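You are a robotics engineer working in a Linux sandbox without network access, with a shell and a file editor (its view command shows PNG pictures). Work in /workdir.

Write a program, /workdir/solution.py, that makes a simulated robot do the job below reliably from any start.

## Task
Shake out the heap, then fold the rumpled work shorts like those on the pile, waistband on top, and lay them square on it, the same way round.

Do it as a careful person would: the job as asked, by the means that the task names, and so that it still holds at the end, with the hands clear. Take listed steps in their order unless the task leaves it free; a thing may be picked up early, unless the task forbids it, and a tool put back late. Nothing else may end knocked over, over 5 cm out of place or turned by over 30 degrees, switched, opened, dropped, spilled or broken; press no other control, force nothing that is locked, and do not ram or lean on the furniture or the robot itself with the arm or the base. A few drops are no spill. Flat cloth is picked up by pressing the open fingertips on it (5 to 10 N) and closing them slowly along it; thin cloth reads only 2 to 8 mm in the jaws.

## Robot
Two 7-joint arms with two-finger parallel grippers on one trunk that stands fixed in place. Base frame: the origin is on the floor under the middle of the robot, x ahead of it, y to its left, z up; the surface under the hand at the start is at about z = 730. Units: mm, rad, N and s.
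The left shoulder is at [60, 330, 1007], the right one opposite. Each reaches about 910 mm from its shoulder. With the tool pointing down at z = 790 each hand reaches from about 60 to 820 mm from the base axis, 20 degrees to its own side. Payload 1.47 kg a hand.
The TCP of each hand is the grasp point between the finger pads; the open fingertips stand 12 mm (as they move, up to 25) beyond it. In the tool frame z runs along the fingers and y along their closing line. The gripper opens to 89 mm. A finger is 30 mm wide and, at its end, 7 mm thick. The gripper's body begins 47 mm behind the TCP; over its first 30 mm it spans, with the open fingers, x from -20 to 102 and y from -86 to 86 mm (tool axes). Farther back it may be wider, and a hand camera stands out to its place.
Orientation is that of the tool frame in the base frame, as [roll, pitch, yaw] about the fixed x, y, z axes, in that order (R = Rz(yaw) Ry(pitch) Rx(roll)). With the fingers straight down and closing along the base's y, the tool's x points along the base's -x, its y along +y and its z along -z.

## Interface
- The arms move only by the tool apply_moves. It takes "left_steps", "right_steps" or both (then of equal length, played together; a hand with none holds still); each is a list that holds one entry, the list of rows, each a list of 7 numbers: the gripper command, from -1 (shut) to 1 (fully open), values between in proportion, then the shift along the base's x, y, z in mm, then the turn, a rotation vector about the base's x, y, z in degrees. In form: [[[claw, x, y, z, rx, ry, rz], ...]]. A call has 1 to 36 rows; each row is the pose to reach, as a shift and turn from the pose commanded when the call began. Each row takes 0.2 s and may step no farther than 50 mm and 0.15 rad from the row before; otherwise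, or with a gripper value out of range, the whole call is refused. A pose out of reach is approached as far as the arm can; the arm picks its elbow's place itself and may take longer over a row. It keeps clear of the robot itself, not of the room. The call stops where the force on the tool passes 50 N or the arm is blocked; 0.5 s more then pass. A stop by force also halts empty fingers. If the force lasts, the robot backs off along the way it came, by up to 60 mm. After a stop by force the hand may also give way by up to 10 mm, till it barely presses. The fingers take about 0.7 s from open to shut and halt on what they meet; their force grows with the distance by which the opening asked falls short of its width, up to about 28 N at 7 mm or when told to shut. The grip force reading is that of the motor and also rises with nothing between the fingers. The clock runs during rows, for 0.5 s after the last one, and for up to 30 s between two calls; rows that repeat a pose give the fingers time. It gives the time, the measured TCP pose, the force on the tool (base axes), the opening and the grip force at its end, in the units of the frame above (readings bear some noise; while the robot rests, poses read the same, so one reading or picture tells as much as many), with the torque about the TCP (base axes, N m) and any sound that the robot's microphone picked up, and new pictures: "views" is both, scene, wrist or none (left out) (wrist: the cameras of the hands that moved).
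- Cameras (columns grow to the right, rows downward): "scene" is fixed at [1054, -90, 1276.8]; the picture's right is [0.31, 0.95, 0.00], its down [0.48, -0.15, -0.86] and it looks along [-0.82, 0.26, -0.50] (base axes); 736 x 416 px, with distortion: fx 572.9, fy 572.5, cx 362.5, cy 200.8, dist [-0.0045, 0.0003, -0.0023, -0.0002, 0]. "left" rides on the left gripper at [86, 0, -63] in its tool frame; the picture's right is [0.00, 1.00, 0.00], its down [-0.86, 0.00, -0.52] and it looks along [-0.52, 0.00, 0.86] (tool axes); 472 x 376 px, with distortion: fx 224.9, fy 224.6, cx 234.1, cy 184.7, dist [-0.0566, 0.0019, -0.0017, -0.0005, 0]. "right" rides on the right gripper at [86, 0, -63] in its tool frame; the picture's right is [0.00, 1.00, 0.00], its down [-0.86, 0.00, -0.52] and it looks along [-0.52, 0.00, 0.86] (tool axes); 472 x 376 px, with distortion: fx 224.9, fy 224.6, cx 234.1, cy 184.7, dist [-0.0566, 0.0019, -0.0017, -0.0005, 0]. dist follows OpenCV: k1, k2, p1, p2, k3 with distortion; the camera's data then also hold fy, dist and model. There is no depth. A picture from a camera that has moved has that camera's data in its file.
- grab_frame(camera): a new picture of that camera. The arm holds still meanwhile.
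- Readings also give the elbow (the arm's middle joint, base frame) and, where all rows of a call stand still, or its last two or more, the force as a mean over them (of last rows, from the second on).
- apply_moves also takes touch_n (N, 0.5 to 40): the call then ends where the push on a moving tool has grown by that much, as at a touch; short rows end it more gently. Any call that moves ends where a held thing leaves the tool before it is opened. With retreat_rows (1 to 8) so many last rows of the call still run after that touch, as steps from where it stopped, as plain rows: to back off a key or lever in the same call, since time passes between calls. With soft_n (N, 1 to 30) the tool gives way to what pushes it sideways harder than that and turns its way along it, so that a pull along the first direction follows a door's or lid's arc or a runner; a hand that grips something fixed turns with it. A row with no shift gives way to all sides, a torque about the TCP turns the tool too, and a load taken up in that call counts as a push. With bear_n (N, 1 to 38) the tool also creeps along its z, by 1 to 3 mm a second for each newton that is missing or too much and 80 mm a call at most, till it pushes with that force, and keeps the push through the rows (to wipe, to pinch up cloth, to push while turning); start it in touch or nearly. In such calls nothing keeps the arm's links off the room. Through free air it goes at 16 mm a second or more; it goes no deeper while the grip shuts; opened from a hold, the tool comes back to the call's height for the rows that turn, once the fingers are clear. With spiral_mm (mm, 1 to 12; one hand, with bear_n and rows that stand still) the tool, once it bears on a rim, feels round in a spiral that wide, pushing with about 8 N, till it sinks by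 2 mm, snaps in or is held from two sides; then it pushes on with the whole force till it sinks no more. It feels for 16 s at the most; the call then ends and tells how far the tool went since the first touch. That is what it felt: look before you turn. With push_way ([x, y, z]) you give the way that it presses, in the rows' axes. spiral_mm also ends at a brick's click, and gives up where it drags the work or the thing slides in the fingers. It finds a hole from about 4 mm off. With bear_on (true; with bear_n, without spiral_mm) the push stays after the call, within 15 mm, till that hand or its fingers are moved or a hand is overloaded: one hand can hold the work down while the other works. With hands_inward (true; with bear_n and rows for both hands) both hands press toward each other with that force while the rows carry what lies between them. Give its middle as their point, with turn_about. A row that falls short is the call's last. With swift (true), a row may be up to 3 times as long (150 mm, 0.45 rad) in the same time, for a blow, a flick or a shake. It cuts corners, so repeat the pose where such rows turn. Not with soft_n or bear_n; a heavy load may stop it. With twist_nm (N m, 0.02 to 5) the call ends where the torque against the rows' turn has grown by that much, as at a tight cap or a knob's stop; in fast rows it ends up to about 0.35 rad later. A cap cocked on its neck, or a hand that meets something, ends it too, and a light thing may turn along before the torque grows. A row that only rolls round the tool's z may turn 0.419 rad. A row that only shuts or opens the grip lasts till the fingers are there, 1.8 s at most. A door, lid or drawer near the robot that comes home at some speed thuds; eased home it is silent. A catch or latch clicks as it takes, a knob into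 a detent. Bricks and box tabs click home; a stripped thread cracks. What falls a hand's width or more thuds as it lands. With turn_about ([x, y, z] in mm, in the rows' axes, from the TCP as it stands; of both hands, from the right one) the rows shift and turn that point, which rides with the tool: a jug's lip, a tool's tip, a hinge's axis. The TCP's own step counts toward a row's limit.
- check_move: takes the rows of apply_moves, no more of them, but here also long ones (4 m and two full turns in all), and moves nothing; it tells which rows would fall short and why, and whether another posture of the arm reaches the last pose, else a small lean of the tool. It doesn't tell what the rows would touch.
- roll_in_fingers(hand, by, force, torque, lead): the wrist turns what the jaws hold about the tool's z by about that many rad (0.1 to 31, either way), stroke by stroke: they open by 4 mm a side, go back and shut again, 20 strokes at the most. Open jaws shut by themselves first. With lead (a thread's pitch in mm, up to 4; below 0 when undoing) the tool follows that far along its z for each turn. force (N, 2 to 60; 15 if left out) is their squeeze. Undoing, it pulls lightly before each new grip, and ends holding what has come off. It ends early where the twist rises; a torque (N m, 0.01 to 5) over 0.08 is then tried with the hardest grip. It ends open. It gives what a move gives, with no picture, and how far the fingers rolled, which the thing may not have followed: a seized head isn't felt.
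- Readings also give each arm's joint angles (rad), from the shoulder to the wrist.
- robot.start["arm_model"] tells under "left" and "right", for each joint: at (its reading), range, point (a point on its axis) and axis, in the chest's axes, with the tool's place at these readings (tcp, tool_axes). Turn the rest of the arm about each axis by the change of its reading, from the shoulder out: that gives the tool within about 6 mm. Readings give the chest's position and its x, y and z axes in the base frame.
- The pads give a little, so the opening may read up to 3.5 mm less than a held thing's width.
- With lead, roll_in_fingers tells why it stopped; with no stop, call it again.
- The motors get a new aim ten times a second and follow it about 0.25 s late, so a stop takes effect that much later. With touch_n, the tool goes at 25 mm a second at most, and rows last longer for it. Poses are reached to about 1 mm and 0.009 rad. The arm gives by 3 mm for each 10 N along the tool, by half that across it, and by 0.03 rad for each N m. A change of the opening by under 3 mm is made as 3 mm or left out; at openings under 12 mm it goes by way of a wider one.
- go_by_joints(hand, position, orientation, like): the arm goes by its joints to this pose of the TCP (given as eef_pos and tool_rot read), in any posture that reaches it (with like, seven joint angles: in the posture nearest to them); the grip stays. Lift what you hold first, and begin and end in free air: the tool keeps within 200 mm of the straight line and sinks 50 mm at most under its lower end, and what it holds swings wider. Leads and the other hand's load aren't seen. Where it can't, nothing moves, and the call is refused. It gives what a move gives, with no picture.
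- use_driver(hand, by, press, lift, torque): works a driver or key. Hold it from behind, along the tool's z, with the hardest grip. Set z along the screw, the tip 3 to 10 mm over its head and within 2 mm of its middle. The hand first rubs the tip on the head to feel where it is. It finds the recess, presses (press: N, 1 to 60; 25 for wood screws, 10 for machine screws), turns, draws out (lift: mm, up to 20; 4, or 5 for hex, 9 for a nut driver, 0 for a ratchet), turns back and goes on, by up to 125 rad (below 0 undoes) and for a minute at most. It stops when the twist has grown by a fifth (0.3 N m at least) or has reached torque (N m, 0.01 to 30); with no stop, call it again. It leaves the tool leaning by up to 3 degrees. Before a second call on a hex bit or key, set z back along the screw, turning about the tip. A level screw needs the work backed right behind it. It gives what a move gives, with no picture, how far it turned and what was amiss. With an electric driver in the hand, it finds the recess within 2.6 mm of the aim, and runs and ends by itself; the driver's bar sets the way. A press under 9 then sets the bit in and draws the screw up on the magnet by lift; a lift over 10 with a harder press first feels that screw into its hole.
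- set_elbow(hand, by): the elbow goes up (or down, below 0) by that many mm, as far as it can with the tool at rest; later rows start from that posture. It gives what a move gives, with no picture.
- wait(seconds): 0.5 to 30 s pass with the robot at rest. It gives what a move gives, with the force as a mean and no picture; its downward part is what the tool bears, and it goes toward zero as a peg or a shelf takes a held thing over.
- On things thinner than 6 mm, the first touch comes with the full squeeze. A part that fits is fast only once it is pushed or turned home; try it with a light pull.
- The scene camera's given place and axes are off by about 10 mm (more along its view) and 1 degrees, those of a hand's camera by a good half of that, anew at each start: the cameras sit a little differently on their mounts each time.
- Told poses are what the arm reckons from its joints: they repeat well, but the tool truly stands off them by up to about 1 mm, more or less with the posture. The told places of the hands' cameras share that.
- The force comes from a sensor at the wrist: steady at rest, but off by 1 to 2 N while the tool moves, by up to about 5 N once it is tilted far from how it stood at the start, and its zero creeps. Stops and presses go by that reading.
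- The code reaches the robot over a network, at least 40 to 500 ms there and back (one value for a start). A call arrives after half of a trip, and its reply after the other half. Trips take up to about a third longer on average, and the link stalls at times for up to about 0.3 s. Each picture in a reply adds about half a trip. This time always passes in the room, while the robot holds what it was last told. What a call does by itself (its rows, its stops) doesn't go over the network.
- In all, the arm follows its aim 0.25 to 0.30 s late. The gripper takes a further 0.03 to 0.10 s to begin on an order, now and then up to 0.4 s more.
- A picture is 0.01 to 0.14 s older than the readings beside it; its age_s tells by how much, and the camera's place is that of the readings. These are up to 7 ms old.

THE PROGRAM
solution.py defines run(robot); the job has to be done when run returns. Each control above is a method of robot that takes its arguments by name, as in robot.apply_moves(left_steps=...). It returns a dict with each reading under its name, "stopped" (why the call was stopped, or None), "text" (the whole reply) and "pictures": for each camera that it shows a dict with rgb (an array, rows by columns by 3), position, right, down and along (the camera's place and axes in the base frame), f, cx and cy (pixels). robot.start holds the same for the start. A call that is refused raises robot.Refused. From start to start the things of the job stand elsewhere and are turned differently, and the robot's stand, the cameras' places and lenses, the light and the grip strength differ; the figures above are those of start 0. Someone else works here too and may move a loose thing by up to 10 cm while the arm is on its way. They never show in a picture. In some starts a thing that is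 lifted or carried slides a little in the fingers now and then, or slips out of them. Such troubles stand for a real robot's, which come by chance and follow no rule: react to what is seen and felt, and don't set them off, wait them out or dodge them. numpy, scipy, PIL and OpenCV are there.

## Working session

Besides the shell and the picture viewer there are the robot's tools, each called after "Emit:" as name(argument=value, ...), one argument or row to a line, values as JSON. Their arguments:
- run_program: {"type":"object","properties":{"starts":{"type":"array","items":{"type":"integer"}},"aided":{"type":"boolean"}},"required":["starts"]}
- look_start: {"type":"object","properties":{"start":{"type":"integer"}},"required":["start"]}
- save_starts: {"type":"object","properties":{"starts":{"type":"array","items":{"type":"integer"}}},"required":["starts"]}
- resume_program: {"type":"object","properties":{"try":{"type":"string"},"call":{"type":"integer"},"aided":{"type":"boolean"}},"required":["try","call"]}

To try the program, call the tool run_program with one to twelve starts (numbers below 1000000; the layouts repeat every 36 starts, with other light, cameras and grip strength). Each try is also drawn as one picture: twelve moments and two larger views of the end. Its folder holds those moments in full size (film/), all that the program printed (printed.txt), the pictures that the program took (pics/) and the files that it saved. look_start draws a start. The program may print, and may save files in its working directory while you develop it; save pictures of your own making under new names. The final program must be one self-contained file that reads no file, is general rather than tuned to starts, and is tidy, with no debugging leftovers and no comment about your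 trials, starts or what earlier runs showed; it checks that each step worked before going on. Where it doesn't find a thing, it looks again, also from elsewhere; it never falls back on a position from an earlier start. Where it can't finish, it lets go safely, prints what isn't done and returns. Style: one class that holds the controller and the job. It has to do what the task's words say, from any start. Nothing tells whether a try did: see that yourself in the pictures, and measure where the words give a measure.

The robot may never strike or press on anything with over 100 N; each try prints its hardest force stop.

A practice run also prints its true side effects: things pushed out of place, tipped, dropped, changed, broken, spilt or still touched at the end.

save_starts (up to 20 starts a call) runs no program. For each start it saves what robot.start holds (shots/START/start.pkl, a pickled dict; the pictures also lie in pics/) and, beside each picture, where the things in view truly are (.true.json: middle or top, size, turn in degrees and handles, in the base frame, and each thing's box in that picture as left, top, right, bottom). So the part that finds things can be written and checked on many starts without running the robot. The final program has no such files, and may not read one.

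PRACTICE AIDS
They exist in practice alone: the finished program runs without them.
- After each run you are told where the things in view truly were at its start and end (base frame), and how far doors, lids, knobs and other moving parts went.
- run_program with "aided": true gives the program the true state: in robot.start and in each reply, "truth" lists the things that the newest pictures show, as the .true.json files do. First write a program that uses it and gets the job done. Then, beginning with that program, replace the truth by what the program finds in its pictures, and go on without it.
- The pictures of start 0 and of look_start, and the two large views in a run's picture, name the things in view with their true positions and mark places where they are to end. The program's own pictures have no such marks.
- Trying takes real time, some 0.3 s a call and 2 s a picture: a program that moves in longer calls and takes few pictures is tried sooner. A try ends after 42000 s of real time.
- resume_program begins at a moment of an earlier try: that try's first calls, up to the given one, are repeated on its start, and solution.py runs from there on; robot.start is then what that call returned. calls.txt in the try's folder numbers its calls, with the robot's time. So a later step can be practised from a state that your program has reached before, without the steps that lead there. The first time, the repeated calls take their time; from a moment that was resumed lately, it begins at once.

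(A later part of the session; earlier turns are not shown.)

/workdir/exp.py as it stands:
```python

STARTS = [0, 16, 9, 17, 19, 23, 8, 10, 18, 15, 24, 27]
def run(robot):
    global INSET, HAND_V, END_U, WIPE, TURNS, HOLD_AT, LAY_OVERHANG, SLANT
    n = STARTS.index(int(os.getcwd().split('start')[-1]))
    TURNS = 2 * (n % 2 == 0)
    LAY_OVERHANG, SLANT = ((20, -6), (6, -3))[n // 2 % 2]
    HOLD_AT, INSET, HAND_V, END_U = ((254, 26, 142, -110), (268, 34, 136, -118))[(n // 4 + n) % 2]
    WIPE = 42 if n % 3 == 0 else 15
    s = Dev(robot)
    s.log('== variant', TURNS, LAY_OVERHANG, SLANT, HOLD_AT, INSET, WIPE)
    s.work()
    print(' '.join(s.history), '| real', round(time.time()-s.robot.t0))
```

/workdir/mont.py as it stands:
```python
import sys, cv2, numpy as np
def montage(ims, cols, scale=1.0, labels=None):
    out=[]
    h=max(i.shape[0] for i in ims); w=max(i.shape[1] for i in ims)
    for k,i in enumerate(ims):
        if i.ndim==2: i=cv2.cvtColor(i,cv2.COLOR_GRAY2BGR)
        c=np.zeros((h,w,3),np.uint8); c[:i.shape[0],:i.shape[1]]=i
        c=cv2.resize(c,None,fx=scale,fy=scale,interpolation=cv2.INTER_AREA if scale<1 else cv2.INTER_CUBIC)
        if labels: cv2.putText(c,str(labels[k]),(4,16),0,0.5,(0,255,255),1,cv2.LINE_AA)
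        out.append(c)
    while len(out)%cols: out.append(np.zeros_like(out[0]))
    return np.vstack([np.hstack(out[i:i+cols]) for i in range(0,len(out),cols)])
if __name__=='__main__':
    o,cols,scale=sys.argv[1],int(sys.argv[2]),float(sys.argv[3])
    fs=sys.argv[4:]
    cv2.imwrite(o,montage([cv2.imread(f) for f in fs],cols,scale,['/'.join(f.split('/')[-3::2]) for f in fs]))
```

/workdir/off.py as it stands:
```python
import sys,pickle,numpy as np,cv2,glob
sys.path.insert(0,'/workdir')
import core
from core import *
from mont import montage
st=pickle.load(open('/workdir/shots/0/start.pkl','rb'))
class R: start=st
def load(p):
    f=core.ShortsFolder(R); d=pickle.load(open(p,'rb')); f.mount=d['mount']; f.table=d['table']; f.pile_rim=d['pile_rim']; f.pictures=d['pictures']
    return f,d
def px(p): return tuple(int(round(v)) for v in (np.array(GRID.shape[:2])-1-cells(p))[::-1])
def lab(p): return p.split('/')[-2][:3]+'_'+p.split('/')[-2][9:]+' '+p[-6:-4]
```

```bash
cd /workdir; ls; wc -l core.py dev.py exp.py off.py tmp/dry.py
```

```text
__pycache__
body.py
calib.py
core.py
dev.py
ed.py
exp.py
fake.py
fin.py
geo.py
kin.py
lib0.py
mk.sh
mont.py
off.py
pics
runs
shots
solution.py
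start0
tmp
tops.py
 1154 core.py
  130 dev.py
   13 exp.py
   12 off.py
   56 tmp/dry.py
 1365 total
```

```bash
cd /workdir; sed -n 1,420p core.py
```

```text
"""Shakes out a heap of shorts, folds them like those on the pile and lays them on it."""
import cv2
import numpy as np
from scipy import ndimage
from scipy.optimize import least_squares
from scipy.spatial.transform import Rotation

HANDS = ("left", "right")
SIDES = (("left", 1), ("right", -1))
CRAMPED = {"left": 240.0, "right": 340.0}     # least mm from shoulder to wrist; nearer, the elbow swings out
DOWN = np.diag([1.0, -1.0, -1.0])
CELL = 2.0                                    # mm per cell of the map of the table
MAP_X, MAP_Y = np.arange(140, 1020, CELL), np.arange(-260, 1000, CELL)
GRID = np.stack(np.meshgrid(MAP_X, MAP_Y, indexing="ij"), -1)
OPEN, SHUT = 1.0, -1.0
TABLE_NEAR = 225.0
BOARD_HALF, BOARD_TOP, PILE_TOP = 180.0, 12.0, 44.0
HOLD_AT, HOLD_WIDTH = 254.0, 268.0            # mm from the waist's edge to the grips at the cross fold; width there
OVERHANG = 27.0                               # mm that the side seams must stand over the table's edge there
LAY_OVERHANG, SLANT = 18.0, -7.0              # the spread shorts lie aslant, with their side seam along that edge
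NEAR_SPOT = np.array([450.0, 425.0, -12.0])   # where both hands reach the pile
ROUNDS, PATIENCE = 40, 1700.0                 # most steps, and most seconds, to spend on the shorts
INSET, HAND_V, END_U = 26, (123, 130), -110
# Outlines in mm. HALF and FLAT: x from the waist's edge (0) to the hems, y from the centre line.
HALF = np.array([(0, 0), (0, 187), (-40, 193), (-70, 207), (-150, 238), (-254, 265), (-350, 287), (-425, 295),
                 (-473, 294), (-467, 42), (-330, 23), (-290, 15), (-283, 0)], float) * [1, -1]
FLAT = np.vstack([HALF[1:], HALF[-2:0:-1] * [1, -1]])
# PACKET: from the middle of folded shorts, x toward the waistband and y toward the centre fold.
PACKET = np.array([(135, 153), (133, -35), (93, -37), (64, -53), (64, -129), (52, -131), (52, -146), (-25, -142),
                   (-105, -129), (-133, -116), (-133, 153)], float)


class Unfinished(Exception):
    """The job can't be finished."""


class Slipped(Exception):
    """The cloth has left a hand that carried it."""


def unit(v):
    v = np.asarray(v, float)
    return v / max(np.linalg.norm(v), 1e-9)


def heading(v):
    return float(np.degrees(np.arctan2(v[1], v[0])))


def toward(angle):
    return np.array([np.cos(np.radians(angle)), np.sin(np.radians(angle))])


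def wrap(angle, period=360.0):
    return (angle + period / 2) % period - period / 2


def cells(points):
    """Row and column in the map of points on the table."""
    return (np.asarray(points, float)[..., :2] - GRID[0, 0]) / CELL


def fill(polygon):
    mask = np.zeros(GRID.shape[:2], np.uint8)
    cv2.fillPoly(mask, [np.round(cells(polygon)[:, ::-1] * 16).astype(np.int32)], 1, shift=4)
    return mask > 0


def outline(mask):
    rims = cv2.findContours(mask.astype(np.uint8), cv2.RETR_EXTERNAL, cv2.CHAIN_APPROX_NONE)[0]
    return max(rims, key=len)[:, 0, ::-1] * CELL + GRID[0, 0]


def placed(points, place):
    """Points of an outline on the table; place is [x, y, turn in degrees]."""
    c, s = toward(place[2])
    return np.asarray(points, float) @ [[c, s], [-s, c]] + place[:2]


def spaced(polygon, step):
    polygon = np.vstack([polygon, polygon[:1]])
    way = np.r_[0, np.cumsum(np.linalg.norm(np.diff(polygon, axis=0), axis=1))]
    return np.column_stack([np.interp(np.arange(0, way[-1], step), way, c) for c in polygon.T])


def distance_to(mask):
    """A function that gives how far points lie outside a silhouette (below 0 inside)."""
    field = (ndimage.distance_transform_edt(~mask) - ndimage.distance_transform_edt(mask)) * CELL
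    field -= np.sign(field) * CELL / 2
    return lambda points: ndimage.map_coordinates(field, cells(np.atleast_2d(points)).T, order=1, mode="nearest")


def fit(shape, mask, turns, edge=-np.inf):
    """Lays an outline on a silhouette; returns its place and how far its points on the table lie outside."""
    points, distance, middle = spaced(shape, 10), distance_to(mask), GRID[mask].mean(0)
    tries = []
    for turn in turns:
        place = np.r_[middle - placed(points.mean(0), [0, 0, turn]), turn]
        for _ in range(3):
            kept = points[placed(points, place)[:, 1] > edge + 12]
            result = least_squares(lambda p: distance(placed(kept, p)), place,
                                   loss="cauchy", f_scale=5, x_scale=[1, 1, 0.25])
            place = result.x
        tries.append(result)
    best = min(tries, key=lambda result: result.cost)
    return best.x, best.fun


def smooth_rim(mask, step=4.0):
    """Evenly spaced points counter-clockwise round a silhouette."""
    rim = ndimage.gaussian_filter1d(outline(mask), 1.5, axis=0, mode="wrap")
    if cv2.contourArea(rim.astype(np.float32), True) < 0:
        rim = rim[::-1]
    return spaced(rim, step)


def bends(rim, reach=7):
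    """How sharply a rim turns at each point (degrees, convex above 0), and the way out there."""
    before, after = rim - np.roll(rim, reach, 0), np.roll(rim, -reach, 0) - rim
    first = np.degrees(np.arctan2(before[:, 1], before[:, 0]))
    turn = wrap(np.degrees(np.arctan2(after[:, 1], after[:, 0])) - first)
    return turn, toward(first + turn / 2 - 90).T


def way_through(mask, a, b):
    """The length of the shortest way between two points that stays in a silhouette, with one bend at the most."""
    distance = distance_to(mask)
    via = np.vstack([a, smooth_rim(mask, 10)])
    parts = np.linspace(0, 1, 30)[:, None, None]
    ways = np.concatenate([end + (via - end) * parts for end in (a, b)])
    outside = distance(ways.reshape(-1, 2)).reshape(-1, len(via)).max(0)
    lengths = np.linalg.norm(via - a, axis=1) + np.linalg.norm(via - b, axis=1)
    return lengths[np.argmin(lengths + 10 * np.maximum(outside, 8))]


class ShortsFolder:
    def __init__(self, robot):
        self.robot = robot
        self.reading = robot.start
        self.model = robot.start["arm_model"]
        self.shoulder = {h: np.add(self.model[h]["point"][0], robot.start["chest position"]) for h in HANDS}
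        self.table = 730.0
        self.edge = None
        self.mount = {h: np.zeros(6) for h in HANDS}
        self.pose = {h: np.r_[self.measured(h), OPEN] for h in HANDS}
        self.pile = None
        self.pile_shape = PACKET
        self.home = None
        self.pictures = []
        self.holding = set()
        self.released = []
        self.history = []

    # ---- Motion. A pose is [x, y, z, yaw, lean x, lean y, grip], its angles in degrees. ----

    @staticmethod
    def rotation(pose):
        lean = Rotation.from_rotvec([-pose[5], pose[4], 0], degrees=True).inv()
        return (lean * Rotation.from_euler("z", pose[3], degrees=True)).as_matrix() @ DOWN

    def measured(self, hand):
        place = np.array(self.reading[hand + "_eef_pos"], float)
        axes = Rotation.from_euler("xyz", self.reading[hand + "_tool_rot"]).as_matrix()
        lean = unit(axes[:2, 2]) * np.degrees(np.arccos(np.clip(-axes[2, 2], -1, 1)))
        upright = self.rotation(np.r_[place, 0, lean]).T @ axes
        roll = np.degrees(self.reading[hand + "_joint angles"][6]) * (1 if hand == "left" else -1)
        guess = heading(place - self.shoulder[hand]) + roll
        return np.r_[place, guess + wrap(-heading(upright[:, 0]) - guess), lean]

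    def wrist_of(self, hand, pose):
        along = self.rotation(pose)[:, 2]
        out = unit(np.r_[(pose[:3] - self.shoulder[hand])[:2], 0])
        return pose[:3] - 247 * along - 76 * unit(np.cross(np.cross(out, [0, 0, 1]), along))

    def stretch_of(self, hand, pose):
        return np.linalg.norm(self.wrist_of(hand, pose) - self.shoulder[hand])

    def clearance(self, poses):
        """The least gap between the two arms, each taken as a chain of balls."""
        balls = []
        for hand, pose in poses.items():
            shoulder, wrist, axes = self.shoulder[hand], self.wrist_of(hand, pose), self.rotation(pose)
            span, way = min(np.linalg.norm(wrist - shoulder), 648), unit(wrist - shoulder)
            ahead = (298 ** 2 - 351 ** 2 + span ** 2) / (2 * span)
            elbow = shoulder + ahead * way + np.sqrt(298 ** 2 - ahead ** 2) * unit([0, 0, 1] - way[2] * way)
            chain = np.vstack([np.linspace(a, b, 6) for a, b in (
                (shoulder, elbow), (elbow, wrist), (pose[:3] - 247 * axes[:, 2], pose[:3] - 120 * axes[:, 2]))])
            hand_balls = pose[:3] + np.array([(0, 45, -65), (0, -45, -65), (100, 0, -75)]) @ axes.T
            balls.append((np.vstack([chain, hand_balls]), np.r_[np.full(len(chain), 50), 38, 38, 38]))
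        (a, size_a), (b, size_b) = balls
        return (np.linalg.norm(a[:, None] - b, axis=2) - size_a[:, None] - size_b).min()

    def at(self, hand, place, yaw=None, grip=None, way=None):
        """A pose that leans (along way, else along the arm) no more than the arm needs to reach it with ease."""
        now = self.pose[hand]
        pose = np.r_[place, now[3] if yaw is None else yaw, 0, 0, now[6] if grip is None else grip]
        out = unit((pose[:3] - self.shoulder[hand])[:2]) if way is None else way
        options = []
        for lean in np.arange(-30, 1, 2.0) if self.stretch_of(hand, pose) < CRAMPED[hand] else np.arange(0, 92, 2.0):
            pose[4:6] = lean * out
            span = self.stretch_of(hand, pose)
            options.append((max(span - 615, 0) + max(CRAMPED[hand] - span, 0) + 0.3 * abs(lean), lean))
        pose[4:6] = min(options)[1] * out
        return pose

    def play(self, rows, **options):
        """Plays rows {hand: pose} in one call. Returns False if the call was stopped."""
        steps = {}
        for hand in rows[0]:
            start, back = self.pose[hand], self.rotation(self.pose[hand]).T
            steps[hand + "_steps"] = [[
                [float(np.clip(pose[6], -1, 1)), *(pose[:3] - start[:3]).tolist(),
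                 *Rotation.from_matrix(self.rotation(pose) @ back).as_rotvec(degrees=True).tolist()]
                for pose in (row[hand] for row in rows)]]
        self.reading = self.robot.apply_moves(**steps, **options)
        stopped, text = self.reading["stopped"], self.reading["text"]
        for hand, pose in rows[-1].items():
            self.pose[hand], real = pose.copy(), self.measured(hand)
            if stopped or "out of reach" in text or "bear_n" in options or np.linalg.norm(real[:3] - pose[:3]) > 8:
                self.pose[hand][:6] = real
        if "right" in rows[0] and self.reading["right_elbow"][1] < -440:
            self.reading = dict(self.robot.set_elbow(hand="right", by=300), pictures=self.reading.get("pictures"))
        self.holding = {h for h in self.holding if self.pose[h][6] == SHUT}
        lost = {h for h in self.holding if not self.holds(h) or f"({h} hand): the held thing left" in text}
        if lost:
            self.holding -= lost
            raise Slipped
        return not stopped

    def move(self, *legs, step=48.0, views="none", **options):
        """Goes through legs {hand: pose, "rows": least number of rows} on straight lines."""
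        turn = 25.0 if options.get("swift") else 8.0
        now, rows = {h: self.pose[h] for h in HANDS if any(h in leg for leg in legs)}, []
        for leg in legs:
            change = {h: leg.get(h, now[h]) - now[h] for h in now}
            count = max(max(np.linalg.norm(d[:3]) / step, (abs(d[3]) + np.linalg.norm(d[4:6])) / turn)
                        for d in change.values())
            count = max(int(np.ceil(count - 1e-6)), leg.get("rows", 1))
            rows += [{h: now[h] + change[h] * (i + 1) / count for h in now} for i in range(count - 1)]
            now = {h: leg.get(h, now[h]) for h in now}
            rows.append(now)
        if len(rows) <= 36:
            return self.play(rows, views=views, **options)
        return self.play(rows[:36], views="none", **options) and self.move(*rows[36:], step=step, views=views, **options)

    def shifted(self, hand, by=(0, 0, 0), grip=None):
        pose = self.pose[hand].copy()
        pose[:3] += by
        if grip is not None:
            pose[6] = grip
        return pose

    def rest_pose(self, hand):
        return self.at(hand, [480, 480, 1100] if hand == "left" else [480, -260, 1050], 0, OPEN)

    def straighten(self, hand):
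        """Brings the elbow into the upright plane of the arm."""
        pose = self.pose[hand]
        side = 1 if hand == "left" else -1
        bearing = heading(pose[:3] - self.shoulder[hand])
        like = list(self.reading[hand + "_joint angles"])
        if abs(like[2]) < 0.35:
            return
        like[0], like[2], like[4] = -side * np.radians(bearing), 0.0, 0.0
        like[6] = side * np.radians(pose[3] - bearing)
        try:
            self.reading = self.robot.go_by_joints(
                hand=hand, position=pose[:3].tolist(), like=[float(q) for q in like],
                orientation=Rotation.from_matrix(self.rotation(pose)).as_euler("xyz").tolist())
        except self.robot.Refused:
            return
        self.pose[hand][:6] = self.measured(hand)

    def rest(self):
        self.move({h: self.rest_pose(h) for h in HANDS})
        for hand in HANDS:
            self.straighten(hand)

    # ---- Cameras ----

    def eye(self, place, yaw=0.0, lean=(25, 0)):
        """The pose that puts the hand's camera at this place."""
        pose = np.r_[place, yaw, lean, OPEN]
        pose[:3] -= self.rotation(pose) @ [86, 0, -63]
        return pose

    def look(self, **poses):
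        self.move(poses, {"rows": 2}, views="wrist")
        pictures = self.reading.get("pictures") or {}
        return {h: dict(pictures[h] if h in pictures else self.robot.grab_frame(camera=h)["pictures"][h], hand=h)
                for h in poses}

    def frame(self, picture, mount=None):
        """The camera's true place and axes."""
        mount = self.mount[picture["hand"]] if mount is None else mount
        axes = np.column_stack([picture["right"], picture["down"], picture["along"]])
        return picture["position"] + axes @ mount[:3], axes @ Rotation.from_rotvec(mount[3:] / 1000).as_matrix()

    def project(self, picture, points):
        place, axes = self.frame(picture)
        local = (points - place) @ axes
        x, y = np.moveaxis(local[..., :2] / np.maximum(local[..., 2:], 1), -1, 0)
        k1, k2, p1, p2, k3 = picture["dist"]
        r2 = np.minimum(x * x + y * y, 4)
        gain = 1 + r2 * (k1 + r2 * (k2 + r2 * k3))
        u = picture["f"] * (x * gain + 2 * p1 * x * y + p2 * (r2 + 2 * x * x)) + picture["cx"]
        v = picture["fy"] * (y * gain + p1 * (r2 + 2 * y * y) + 2 * p2 * x * y) + picture["cy"]
        return u.astype(np.float32), v.astype(np.float32)

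    @staticmethod
    def clear_of_fingers(picture):
        height, width = picture["rgb"].shape[:2]
        mask = np.zeros((height, width), np.uint8)
        mask[2:int(0.53 * height), 2:-2] = 255
        mask[2:int(0.86 * height), int(0.39 * width):int(0.61 * width)] = 255
        return mask

    def calibrate(self, pictures):
        """Finds how a camera sits on its mount from features seen in several of its pictures.

        Returns the places of those features."""
        sift, found = cv2.SIFT_create(contrastThreshold=0.008), []
        for pic in pictures:
            grey = cv2.createCLAHE(2.0, (4, 4)).apply(cv2.cvtColor(pic["rgb"], cv2.COLOR_RGB2GRAY))
            keys, marks = sift.detectAndCompute(grey, self.clear_of_fingers(pic))
            if len(keys) < 2:
                return np.zeros((0, 3))
            lens = np.array([[pic["f"], 0, pic["cx"]], [0, pic["fy"], pic["cy"]], [0, 0, 1]])
            flat = cv2.undistortPoints(np.array([[k.pt] for k in keys]), lens, np.array(pic["dist"], float))
            found.append((np.c_[flat[:, 0], np.ones(len(keys))], marks))
        pairs = np.array([(i, j, *found[i][0][a.queryIdx], *found[j][0][a.trainIdx])
                          for i in range(len(found)) for j in range(i)
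                          for a, b in cv2.BFMatcher().knnMatch(found[i][1], found[j][1], k=2)
                          if a.distance < 0.8 * b.distance])
        if len(pairs) < 20:
            return np.zeros((0, 3))

        def cross(mount, pairs):
            places, axes = map(np.array, zip(*(self.frame(pic, mount) for pic in pictures)))
            i, j = pairs[:, :2].astype(int).T
            a, b = np.einsum("nij,nj->ni", axes[i], pairs[:, 2:5]), np.einsum("nij,nj->ni", axes[j], pairs[:, 5:])
            normal, base = np.cross(a, b), places[j] - places[i]
            size = (normal ** 2).sum(1) + 1e-12
            far_a, far_b = ((np.cross(base, d) * normal).sum(1) / size for d in (b, a))
            miss = (base * normal).sum(1) / np.sqrt(size) / np.hypot(far_a, far_b) * pictures[0]["f"]
            return miss, places[i] + a * far_a[:, None], np.minimum(far_a, far_b)

        mount = np.zeros(6)
        for limit in (12, 3, 1.2):
            miss, points, far = cross(mount, pairs)
            good = (abs(miss) < limit) & (far > 150) & (points[:, 2] > -100)
            mount = least_squares(lambda m: np.r_[cross(m, pairs[good])[0], m / 20], mount,
                                  loss="cauchy", f_scale=limit / 3).x
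        self.mount[pictures[0]["hand"]] = mount
        return cross(mount, pairs[good])[1]

    def top_view(self, picture, height):
        """The picture's colours on a level plane over the map, and where it shows them."""
        u, v = self.project(picture, np.dstack([GRID, np.full(GRID.shape[:2], height)]))
        colour = cv2.remap(picture["rgb"].astype(np.float32), u, v, cv2.INTER_LINEAR)
        return colour, cv2.remap(self.clear_of_fingers(picture), u, v, cv2.INTER_NEAREST) > 0

    @staticmethod
    def blueness(colour):
        return np.log((colour[..., 2] + 6) / (colour[..., 0] + 6))

    def cloth_map(self, pictures, height, skip_pile=True):
        """The cells in which every picture that shows them shows cloth."""
        least = np.full(GRID.shape[:2], np.inf)
        for pic in pictures:
            colour, shown = self.top_view(pic, height)
            if skip_pile:
                place = self.frame(pic)[0]
                rim = placed(PACKET, self.pile)
                shadow = np.vstack([place[:2] + (rim - place[:2]) * (place[2] - height) / (place[2] - z)
                                    for z in (self.table + 10, self.table + 48)])
                hull = cv2.convexHull(shadow.astype(np.float32))[:, 0]
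                shown &= ~ndimage.binary_dilation(fill(hull), iterations=3)
            value = self.blueness(cv2.GaussianBlur(colour, (0, 0), 0.8)) - self.blue_level(pic)
            least = np.where(shown, np.minimum(least, value), least)
        return ndimage.binary_opening(np.isfinite(least) & (least > 0), iterations=2)

    def blue_level(self, picture):
        """The blueness that parts the cloth from the wood in this picture."""
        colour, shown = self.top_view(picture, self.table)
        values = self.blueness(colour)[shown & (GRID[..., 0] > 240) & (GRID[..., 1] > -60)]
        wood, cloth = np.percentile(values, [10, 99])
        for _ in range(3):
            middle = (wood + cloth) / 2
            wood, cloth = np.median(values[values <= middle]), np.median(values[values >= middle])
        return wood + max(0.6 * (cloth - wood), 0.4)

    @staticmethod
    def blobs(mask, least=4000):
        labels, count = ndimage.label(mask)
        parts = [labels == i + 1 for i in range(count)]
        parts = [ndimage.binary_fill_holes(p) for p in parts if p.sum() * CELL ** 2 > least]
        return sorted(parts, key=np.sum, reverse=True)

    def get_bearings(self):
        """Calibrates both hand cameras and finds the table's height and the pile."""
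        self.move({h: self.at(h, [self.pose[h][0], 400 if h == "left" else -180, 1080]) for h in HANDS})
        self.rest()
        views = [self.look(left=self.eye(*a), right=self.eye(*b)) for a, b in (
            (([560, 620, 1180], 0, (25, 0)), ([560, -20, 1180], 20, (18, 15))),
            (([540, 640, 1100], 60, (20, 5)), ([540, -20, 1100], 80, (10, 25))),
            (([620, 440, 1150], -60, (10, -10)), ([580, -20, 1130], -30, (12, 5))),
            (([700, 520, 1100], 0, (0, 5)), ([680, -80, 1100], 20, (-5, 20))),
            (([580, 380, 1200], -10, (35, 5)), ([580, -150, 1150], 30, (25, 30))))]
        points = np.vstack([self.calibrate([v[h] for v in views]) for h in HANDS])
        near = points[(points[:, 0] > 260) & (points[:, 1] > -50) & (abs(points[:, 2] - self.table) < 25), 2]
        if len(near) >= 5:
            likeliest = max(near, key=lambda z: (abs(near - z) < 3).sum())
            self.table = float(np.median(near[abs(near - likeliest) < 4]))
        self.rest()
        self.find_pile()
        self.home = self.pile.copy()

    def view_pile(self, height):
        """The silhouettes of the pile and of other cloth in view; it is looked for near, then farther off."""
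```

```bash
cd /workdir; sed -n 420,800p core.py
```

```text
        """The silhouettes of the pile and of other cloth in view; it is looked for near, then farther off."""
        middle = np.array([540.0, 620.0]) if self.pile is None else self.pile[:2]
        for shift in ((0, 0), (0, 120), (0, -120)):
            self.pictures = [self.look(left=self.eye([*(middle + shift + aside), self.table + 450], 0, lean))["left"]
                             for aside, lean in (((0, 40), (22, 0)), ((110, -60), (8, 10)))]
            parts = self.blobs(self.cloth_map(self.pictures, self.table + height, skip_pile=False), 30000)
            if parts:
                return sorted(parts, key=lambda part: -GRID[part][:, 1].mean())
        raise Unfinished("the pile is not to be seen")

    def find_pile(self):
        """Finds where the pile lies and how it is turned, unless its outline is unclear."""
        mask = self.view_pile(PILE_TOP + (-6 if self.pile_shape is PACKET else 14))[0]
        place, misfit = fit(self.pile_shape, mask, range(-45, 46, 15))
        if self.pile is None or np.percentile(abs(misfit), 75) < 7:
            self.pile = place

    def floor(self, point):
        """The height of what lies under the cloth at this point: table, board or pile."""
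        u, v = placed(point - self.pile[:2], [0, 0, -self.pile[2]])
        if abs(u) < 160 and abs(v) < 180:
            return self.table + PILE_TOP
        return self.table + (BOARD_TOP if max(abs(u - 4), abs(v - 5)) < BOARD_HALF + 20 else 0)

    def free_width(self):
        """How far to the left the table is free of the board."""
        return placed(np.array([(1, -1), (-1, -1)]) * BOARD_HALF + (4, 5), self.pile)[:, 1].min()

    def find_edge(self):
        """The y of the table's right edge, as the sharpest line along x that all pictures agree on."""
        xs, ys = np.arange(260, 800, 6.0), np.arange(-180, 20, 1.0)
        points, scores = np.stack(np.broadcast_arrays(xs[:, None], ys, self.table), -1), []
        for pic in self.pictures:
            u, v = self.project(pic, points)
            colour = np.log(cv2.remap(pic["rgb"].astype(np.float32), u, v, cv2.INTER_LINEAR) + 8)
            shown = cv2.remap(self.clear_of_fingers(pic), u, v, cv2.INTER_NEAREST).all(1)
            change = np.linalg.norm(ndimage.gaussian_filter1d(colour, 1.5, axis=1, order=1), axis=2)
            scores.append(np.median(change[shown], 0))
        return ys[np.argmax(np.min(scores, 0))]

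    def survey(self):
        """Looks at the free part of the table from above. Returns the shorts' silhouette, or None."""
        self.move({h: self.at(h, np.r_[self.pose[h][:2], max(self.pose[h][2], self.table + 150)]) for h in HANDS})
        self.move({"right": self.rest_pose("right")})
        self.straighten("right")
        for views in ((([620, 180, 1230], (22, -5)), ([420, 180, 1230], (10, -5))),
                      (([720, 80, 1180], (30, -10)), ([520, 420, 1230], (15, 0)))):
            self.pictures = [self.look(left=self.eye(place, 0, lean))["left"] for place, lean in views]
            self.straighten("left")
            if self.edge is None:
                self.edge = self.find_edge()
            parts = self.blobs(self.cloth_map(self.pictures, self.table + 6), 12000)
            if parts:
                return parts[0]
        return None

    def feel_table(self, mask):
        """Touches a bare spot of the table to learn its height."""
        spots = np.array([(x, y) for x in (320, 520, 700) for y in (40, 180, 320)], float)
        spot = spots[np.argmax(distance_to(mask)(spots))]
        low, high = (self.stance("left", spot, 0, 0, self.table + height, turns=[0])[0] for height in (-15, 25))
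        self.move({"left": self.at("left", high[:3] + (0, 0, 150), 0, SHUT)}, {"left": high})
        if not self.move({"left": low}, step=2.5, touch_n=4):
            self.table = self.pose["left"][2] + 24 * self.rotation(self.pose["left"])[2, 2]
        self.move({"left": self.shifted("left", (0, 0, 170))})

    def trace_seam(self, start, along, inward, length, height):
        """Follows the thin dark line under the waistband, whose upper edge sets out from start.

        Returns how clear it is and its points."""
        steps, depths = np.arange(0, length, 4.0), np.arange(-20, 104, 2.0)
        points = start + steps[:, None, None] * along + depths[:, None] * inward
        dark = np.zeros((len(steps), len(depths) - 6))
        for pic in self.pictures:
            u, v = self.project(pic, np.dstack([points, np.full(points.shape[:2], height)]))
            shade = cv2.remap(np.log(pic["rgb"].mean(2) + 5).astype(np.float32), u, v, cv2.INTER_CUBIC)
            shown = cv2.remap(self.clear_of_fingers(pic), u, v, cv2.INTER_NEAREST)[:, 3:-3] > 0
            line = np.minimum(shade[:, :-6], shade[:, 6:]) - shade[:, 3:-3] - 0.5 * abs(shade[:, :-6] - shade[:, 6:])
            dark = np.maximum(dark, shown * ndimage.median_filter(ndimage.maximum_filter1d(line, 2, axis=1), (5, 1)))
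        score = np.clip(dark / 0.035, 0, 2) - 1
        score[0] -= 1e3 * (abs(depths[3:-3] - 42) > 14)
        for row, last in zip(score[1:], score):
            row += np.maximum(last, ndimage.maximum_filter1d(last, 3) - 1)
        end, depth = np.unravel_index(np.argmax(score), score.shape)
        seam = []
        for step in range(end, -1, -1):
            if seam:
                depth = np.argmax(score[step] - np.abs(np.arange(score.shape[1]) - depth) ** 10.0)
            seam.insert(0, points[step, depth + 3])
        return score.max(), np.array(seam)

    @staticmethod
    def tips(rim):
        """Indices of a rim's convex corners."""
        turn = bends(rim)[0]
        return np.flatnonzero((turn > 30) & (turn == ndimage.maximum_filter1d(turn, 13, mode="wrap")))

    def waistband(self, mask):
        """The waistband's upper edge, from a corner on as far as it shows: (points, way inward, whether whole)."""
        rim, distance = smooth_rim(mask), distance_to(mask)
        tips, options = self.tips(rim), [(18, None, None, False)]
        for tip in tips:
            for side in (1, -1):
                run = rim[(tip + side * np.arange(8, 38)) % len(rim)]
                along = unit(run[-1] - run[0])
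                inward = side * np.array([-along[1], along[0]])
                if abs((run - run[0]) @ inward).max() > 12:
                    continue
                start = run.mean(0) + ((rim[tip] - run.mean(0)) @ along) * along
                score, seam = self.trace_seam(start, along, inward, 440, self.table + 8)
                if 45 < len(seam) < 105 and abs(distance(seam[14:36]) + 47).max() < 22:
                    edge = seam - 42 * inward
                    edge[0] = rim[tip]
                    last = min(rim[tips], key=lambda point: np.linalg.norm(point - edge[-1]))
                    whole = 335 < np.linalg.norm(last - edge[0]) < 410 and abs((last - edge[-1]) @ inward) < 32 \
                        and np.linalg.norm(last - edge[-1]) < 90
                    if whole:
                        edge[-1] = last
                    options.append((score + 20 * whole, edge, inward, whole))
        return max(options, key=lambda option: option[0])[1:]

    # ---- Handling cloth ----

    def on_table(self, point):
        return point[0] > TABLE_NEAR + 20 and point[1] > self.edge + 20 and self.floor(point) < self.table + 20

    def tipped(self, tip, yaw, lean=(0, 0), grip=SHUT):
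        """The pose that has the middle of the fingertips at this place."""
        pose = np.r_[tip, yaw, lean, grip]
        pose[:3] -= (12 if grip == OPEN else 24) * self.rotation(pose)[:, 2]
        return pose

    def stance(self, hand, point, yaw, slack=60, height=None, grip=SHUT, turns=range(-3, 4), least_lean=-20):
        """A pose with both fingertips level on a point, as near the yaw or its opposite as the arm can; its cost."""
        bearing = heading(point - self.shoulder[hand][:2])
        height = self.floor(point) if height is None else height
        options = [(1e4, None)]
        for off in np.arange(-slack, slack + 1, 7.5):
            for turn in yaw + off + 180 * np.array(turns):
                for lean in np.arange(least_lean, 46, 5.0) if abs(turn - bearing) < 150 else ():
                    pose = self.tipped([*point, height + 12 * abs(toward(lean)[1])], turn, lean * toward(turn), grip)
                    span = self.stretch_of(hand, pose)
                    if span < 640:
                        options.append((0.5 * abs(off) + 0.6 * abs(lean) + 0.05 * abs(turn - bearing)
                                        + max(span - 625, 0) + 0.5 * max(CRAMPED[hand] - span, 0), pose))
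        return min(options, key=lambda option: option[0])[::-1]

    def closing_way(self, pose, out):
        """The level direction of the closing line, on the side of out; zero where it runs across that."""
        way = self.rotation(pose)[:2, 1]
        share = 0 if out is None else way @ out
        return np.r_[way * np.sign(share) * (abs(share) > 0.5), 0]

    def pinch(self, poses, outs=None, opening=60.0, clear=100.0, press=7.0):
        """Presses the open fingers on the cloth, shuts them and lifts a little. Returns True if all hands hold it.

        With ways out of the cloth, the inner finger stays at the pose and the outer one comes to it."""
        slide = {h: self.closing_way(p, outs and outs[h]) * opening / 2 for h, p in poses.items()}

        def over(height):
            return {h: np.r_[p[:3] + slide[h] + (0, 0, height), p[3:6], opening / 44.5 - 1] for h, p in poses.items()}
        high = {h: self.at(h, p[:3] + [0, 0, 60], p[3], p[6]) for h, p in over(clear).items()}
        self.move(high, over(clear))
        idle = self.pushes(poses)
        press += max(idle.mean(), 0)
        if self.move(over(12)):
            for _ in range(4):
                self.move({h: self.shifted(h) for h in poses}, {"rows": 3}, bear_n=press)
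                if (self.pushes(poses) - idle).min() > 2.5:
                    break
            shut = {h: self.shifted(h, -slide[h], SHUT) for h in poses}
            for _ in range(2):
                if self.move(dict(shut, rows=5), {"rows": 2}, bear_n=press):
                    break
            self.move({h: self.shifted(h, (0, 0, 25)) for h in poses})
            if self.holds(*poses):
                self.holding = set(poses)
                return True
        self.let_go(poses)
        return False

    def pushes(self, hands):
        """The force that each hand reads against its fingertips."""
        return np.array([-self.rotation(self.pose[h])[:, 2] @ self.reading[h + "_wrist_force"] for h in hands])

    def holds(self, *hands):
        return all(self.pose[h][6] == SHUT and self.reading[h + "_width"] > 0.8 for h in hands)

    def let_go(self, hands):
        """Opens the fingers, draws them back and lifts the hands clear."""
        self.holding -= set(hands)
        self.released = [self.pose[h][:2] for h in hands]
        back = {h: self.shifted(h, -60 * self.rotation(self.pose[h])[:, 2], 0.0) for h in hands}
        self.move(dict({h: self.shifted(h, grip=0.0) for h in hands}, rows=2), {"rows": 1})
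        self.move(back, {h: self.at(h, np.r_[p[:2], max(p[2], self.table + 200)], grip=0.0) for h, p in back.items()})

    def smooth_out(self, outs, opening=45.0, press=3.0):
        """Lets go at the table, the outer finger of each hand stroking the pinched edge out of its pleat."""
        slide = {h: self.closing_way(self.pose[h], out) * opening / 2 for h, out in outs.items()}
        press += max(self.pushes(outs).mean(), 0)
        self.move({h: self.shifted(h) for h in outs}, {"rows": 1}, bear_n=press)
        self.move(dict({h: self.shifted(h, slide[h], opening / 44.5 - 1) for h in outs}, rows=4), {"rows": 1},
                  bear_n=press)
        self.released = [self.pose[h][:2] for h in outs]
        self.move({h: self.shifted(h, (0, 0, 8)) for h in outs}, {"rows": 2},
                  {h: self.shifted(h, (0, 0, 50)) for h in outs})

    def shake(self, hands, size=110):
        """Shakes what the hands hold up and down and to and fro."""
        legs = [{h: self.shifted(h, size * np.array(by)) for h in hands}
                for by in ((0, 0, -1), (0, 0, 0), (0, 0, -1), (0, 0, 0), (0.55, 0, -0.2), (-0.3, 0, 0), (0, 0, 0))]
        self.move(*legs, {"rows": 2}, step=140, swift=True)

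    def carry(self, *stations, step=48.0, way=None, **options):
        """Moves through stations {hand: (place, yaw)}, leaning the hands on the way as their reach asks."""
        now = {h: self.pose[h][:4] for h in stations[0]}
        legs = []
        for station in stations:
            goal = {h: np.r_[place, now[h][3] if yaw is None else yaw] for h, (place, yaw) in station.items()}
            count = int(np.ceil(max(np.linalg.norm((goal[h] - now[h])[:3]) for h in now) / (2.9 * step) + 1e-6))
            for i in range(count):
                between = {h: now[h] + (goal[h] - now[h]) * (i + 1) / count for h in now}
                legs.append({h: self.at(h, p[:3], p[3], way=way) for h, p in between.items()})
            now = goal
        return self.move(*legs, step=step, **options)

    # ---- The board under the pile ----

    def plan_push(self, way, length, turn, aside, mask):
        """Poses of the left hand for a push at aside mm from an edge's middle, or None if it can't be made."""
        start = np.r_[placed([4, 5], self.pile), self.pile[2] + way]

        def station(part, gap=0.0):
            angle = turn * part
            middle = start[:2] + length * part * np.sinc(angle / 360) * toward(start[2] + angle / 2)
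            return placed([-BOARD_HALF - 14 - gap, aside], [*middle, start[2] + angle]), start[2] + angle

        stations = [station(0, 24)] + [station(part) for part in np.linspace(0, 1, int(length / 60) + 2)]
        stations.append(station(1, 12))
        point, angle = stations[0]
        if mask is not None and distance_to(mask)(placed([(0, -50), (0, 50)], [*point, angle])).min() < 28:
            return None
        plans = [[self.stance("left", point, angle, 0, self.table + 4, OPEN, [k], -20 if k % 2 else 20)
                  for point, angle in stations] for k in range(-3, 3)]
        poses, costs = zip(*min(plans, key=lambda plan: sum(cost for _, cost in plan)))
        return poses if sum(costs) < 1e4 else None

    def push_board(self, way, length, turn, mask):
        """Slides the board along one of its axes with the open left fingers, turning it on the way."""
        lever = -135 ** 2 * np.radians(1) / length        # mm off the middle for each degree of turn
        for aside in sorted(np.arange(-130, 131, 20.0), key=lambda aside: abs(aside - lever * turn)):
            forced = (aside - np.clip(aside - lever * turn, -30, 30)) / lever
            part = min(1, 14 / max(abs(forced - turn), 1))
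            poses = self.plan_push(way, length * part, forced * part, aside, mask)
            if poses:
                break
        else:
            return False
        for back in (0, 22):
            start = poses[0] - np.r_[back * toward(self.pile[2] + way), np.zeros(5)]
            high, low = (start + [0, 0, height, 0, 0, 0, 0] for height in (130, 48))
            self.move({"left": self.at("left", high[:3] + [0, 0, 60], high[3], OPEN)}, {"left": high}, {"left": low})
            if self.move({"left": start}, touch_n=5) or self.pose["left"][2] < start[2] + 5:
                if self.move(*({"left": pose} for pose in poses[1:]), step=20):
                    self.pile += part * np.r_[length * toward(self.pile[2] + way + forced * part / 2), forced]
                break
        self.move({"left": self.shifted("left", (0, 0, 130))})
        self.find_pile()
        return True

    def move_board(self, goal, tolerance, mask=None):
        """Slides the board till the pile lies at goal [x, y, turn]."""
        for _ in range(8):
            turn = goal[2] - self.pile[2]
            u, v = placed(goal[:2] - self.pile[:2], [0, 0, -self.pile[2] - turn / 2])
            if max(abs(u), abs(v)) < tolerance and abs(turn) < tolerance / 2.5:
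                return True
            pushes = [(90 if v > 0 else -90, abs(v)), (0 if u > 0 else 180, abs(u))]
            pushes = [push for push in pushes if push[1] > tolerance] or [max(pushes, key=lambda push: push[1])]
            for way, length in pushes:
                share = turn * length / sum(push[1] for push in pushes)
                if self.push_board(way, max(length, abs(share) / 0.37), share, mask):
                    break
            else:
                return False
        return False

    def check_pile(self):
        """Looks whether someone has moved the pile; the place where it belongs then moves with it."""
        before = self.pile
        self.find_pile()
        if np.linalg.norm((self.pile - before)[:2]) > 35:
            self.home += self.pile - before

    def has_room(self):
        return self.free_width() > self.edge + 545

    def make_room(self, mask=None):
        """Slides the board to the left if the spread shorts would reach it. Returns True if it pushed."""
        rim = spaced(placed(PACKET, self.pile), 10)
        if self.has_room() or mask is not None and distance_to(mask)(rim).min() < 30:
            return False
        length = max(self.edge + 775 - self.pile[1], 30)
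        return self.push_board(90, length, np.clip(-self.pile[2], -0.3 * length, 0.3 * length), mask)

    # ---- Shaking out ----

    def tip_grips(self, mask):
        """Places to pinch at the silhouette's corners: (point, direction out of the cloth, sharpness)."""
        rim = smooth_rim(mask)
        turn, out = bends(rim)
        grips = []
        for index in self.tips(rim):
            for inset in (22, 35, 50, 70):
                point = rim[index] - inset * out[index]
                if self.on_table(point):
                    grips.append((point, heading(out[index]), turn[index] - 1.5 * (inset - 22)))
                    break
        return grips

    def hang_by_one(self, mask):
        """Lifts the shorts by the corner that hung lowest, shakes them and draws them out over the table."""
        origin = self.released[0] if len(self.released) == 1 else GRID[mask].mean(0)
        options = [(1e3, None)]
        for point, out, sharpness in self.tip_grips(mask):
            pose, cost = self.stance("left", point, out)
            options.append((cost - np.linalg.norm(point - origin) - 0.2 * sharpness, pose))
        pose = min(options, key=lambda option: option[0])[1]
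        if pose is None:
            inner = GRID[ndimage.binary_erosion(mask, iterations=12)]
            if len(inner):
                pose = self.stance("left", inner[np.argmin(np.linalg.norm(inner - (480, 180), axis=1))], 0, 90)[0]
        if pose is None:
            raise Unfinished("the shorts lie out of reach")
        if self.pinch({"left": pose}, opening=70, clear=140):
            self.shake_and_draw_out()

    def shake_and_draw_out(self):
        """Shakes what the left hand holds and draws it out over the table."""
        side = np.clip(self.free_width() - 110, 110, 420)
        self.carry({"left": ([*self.pose["left"][:2], self.pose["left"][2] + 180], None)},
                   {"left": ([600, min(side, 200), self.table + 670], 0)})
        self.shake(["left"])
        self.carry({"left": ([800, side, self.table + 600], None)}, {"left": ([760, side - 30, self.table + 430], None)},
                   {"left": ([310, 50, self.table + 50], None)})
        self.let_go(["left"])

    def put_down(self):
        """Clears the empty hands away and lays what a hand still holds on the free part of the table."""
        empty = [h for h in HANDS if h not in self.holding]
        try:
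            if empty:
                self.let_go(empty)
                self.move({h: self.rest_pose(h) for h in empty})
            self.released = []
            if len(self.holding) == 2:
                self.lay_toward_robot(np.linalg.norm((self.pose["left"] - self.pose["right"])[:2]))
            for hand in list(self.holding):
                rise = np.r_[self.pose[hand][:2], max(self.pose[hand][2], self.table + 400)]
                self.carry({hand: (rise, None)}, *({hand: ([x, 90, self.table + height], 20)}
                                                   for x, height in ((620, 560), (760, 440), (480, 60))))
                self.let_go([hand])
        except Slipped:
            self.put_down()

    def plan_pair(self, points, yaws):
        """Plans a pinch at two points, the left hand's first: (cost, poses, swing that brings them abreast)."""
        swing = wrap(90 - heading(points[0] - points[1]))
        poses, cost = {}, 0.5 * abs(swing)
        for hand, point, yaw in zip(HANDS, points, yaws):
            poses[hand], price = self.stance(hand, point, wrap(yaw, 180))
            cost += price
        if cost < 1e3 and abs(swing) < 125 and self.clearance(poses) > 15:
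            return cost, poses, swing
        return np.inf, None, None

    def lift_pair(self, poses, swing, widest, yaws=None):
        """Brings two pinched places up abreast, draws the cloth between them taut and shakes it. Returns the gap."""
        swung = {h: np.clip(poses[h][3] + swing, -110, 135) for h in HANDS}
        yaws = swung if yaws is None else {h: np.clip(swung[h] + wrap(yaws[h] - swung[h], 180), -135, 135) for h in HANDS}
        first = np.linalg.norm((poses["left"] - poses["right"])[:2])
```

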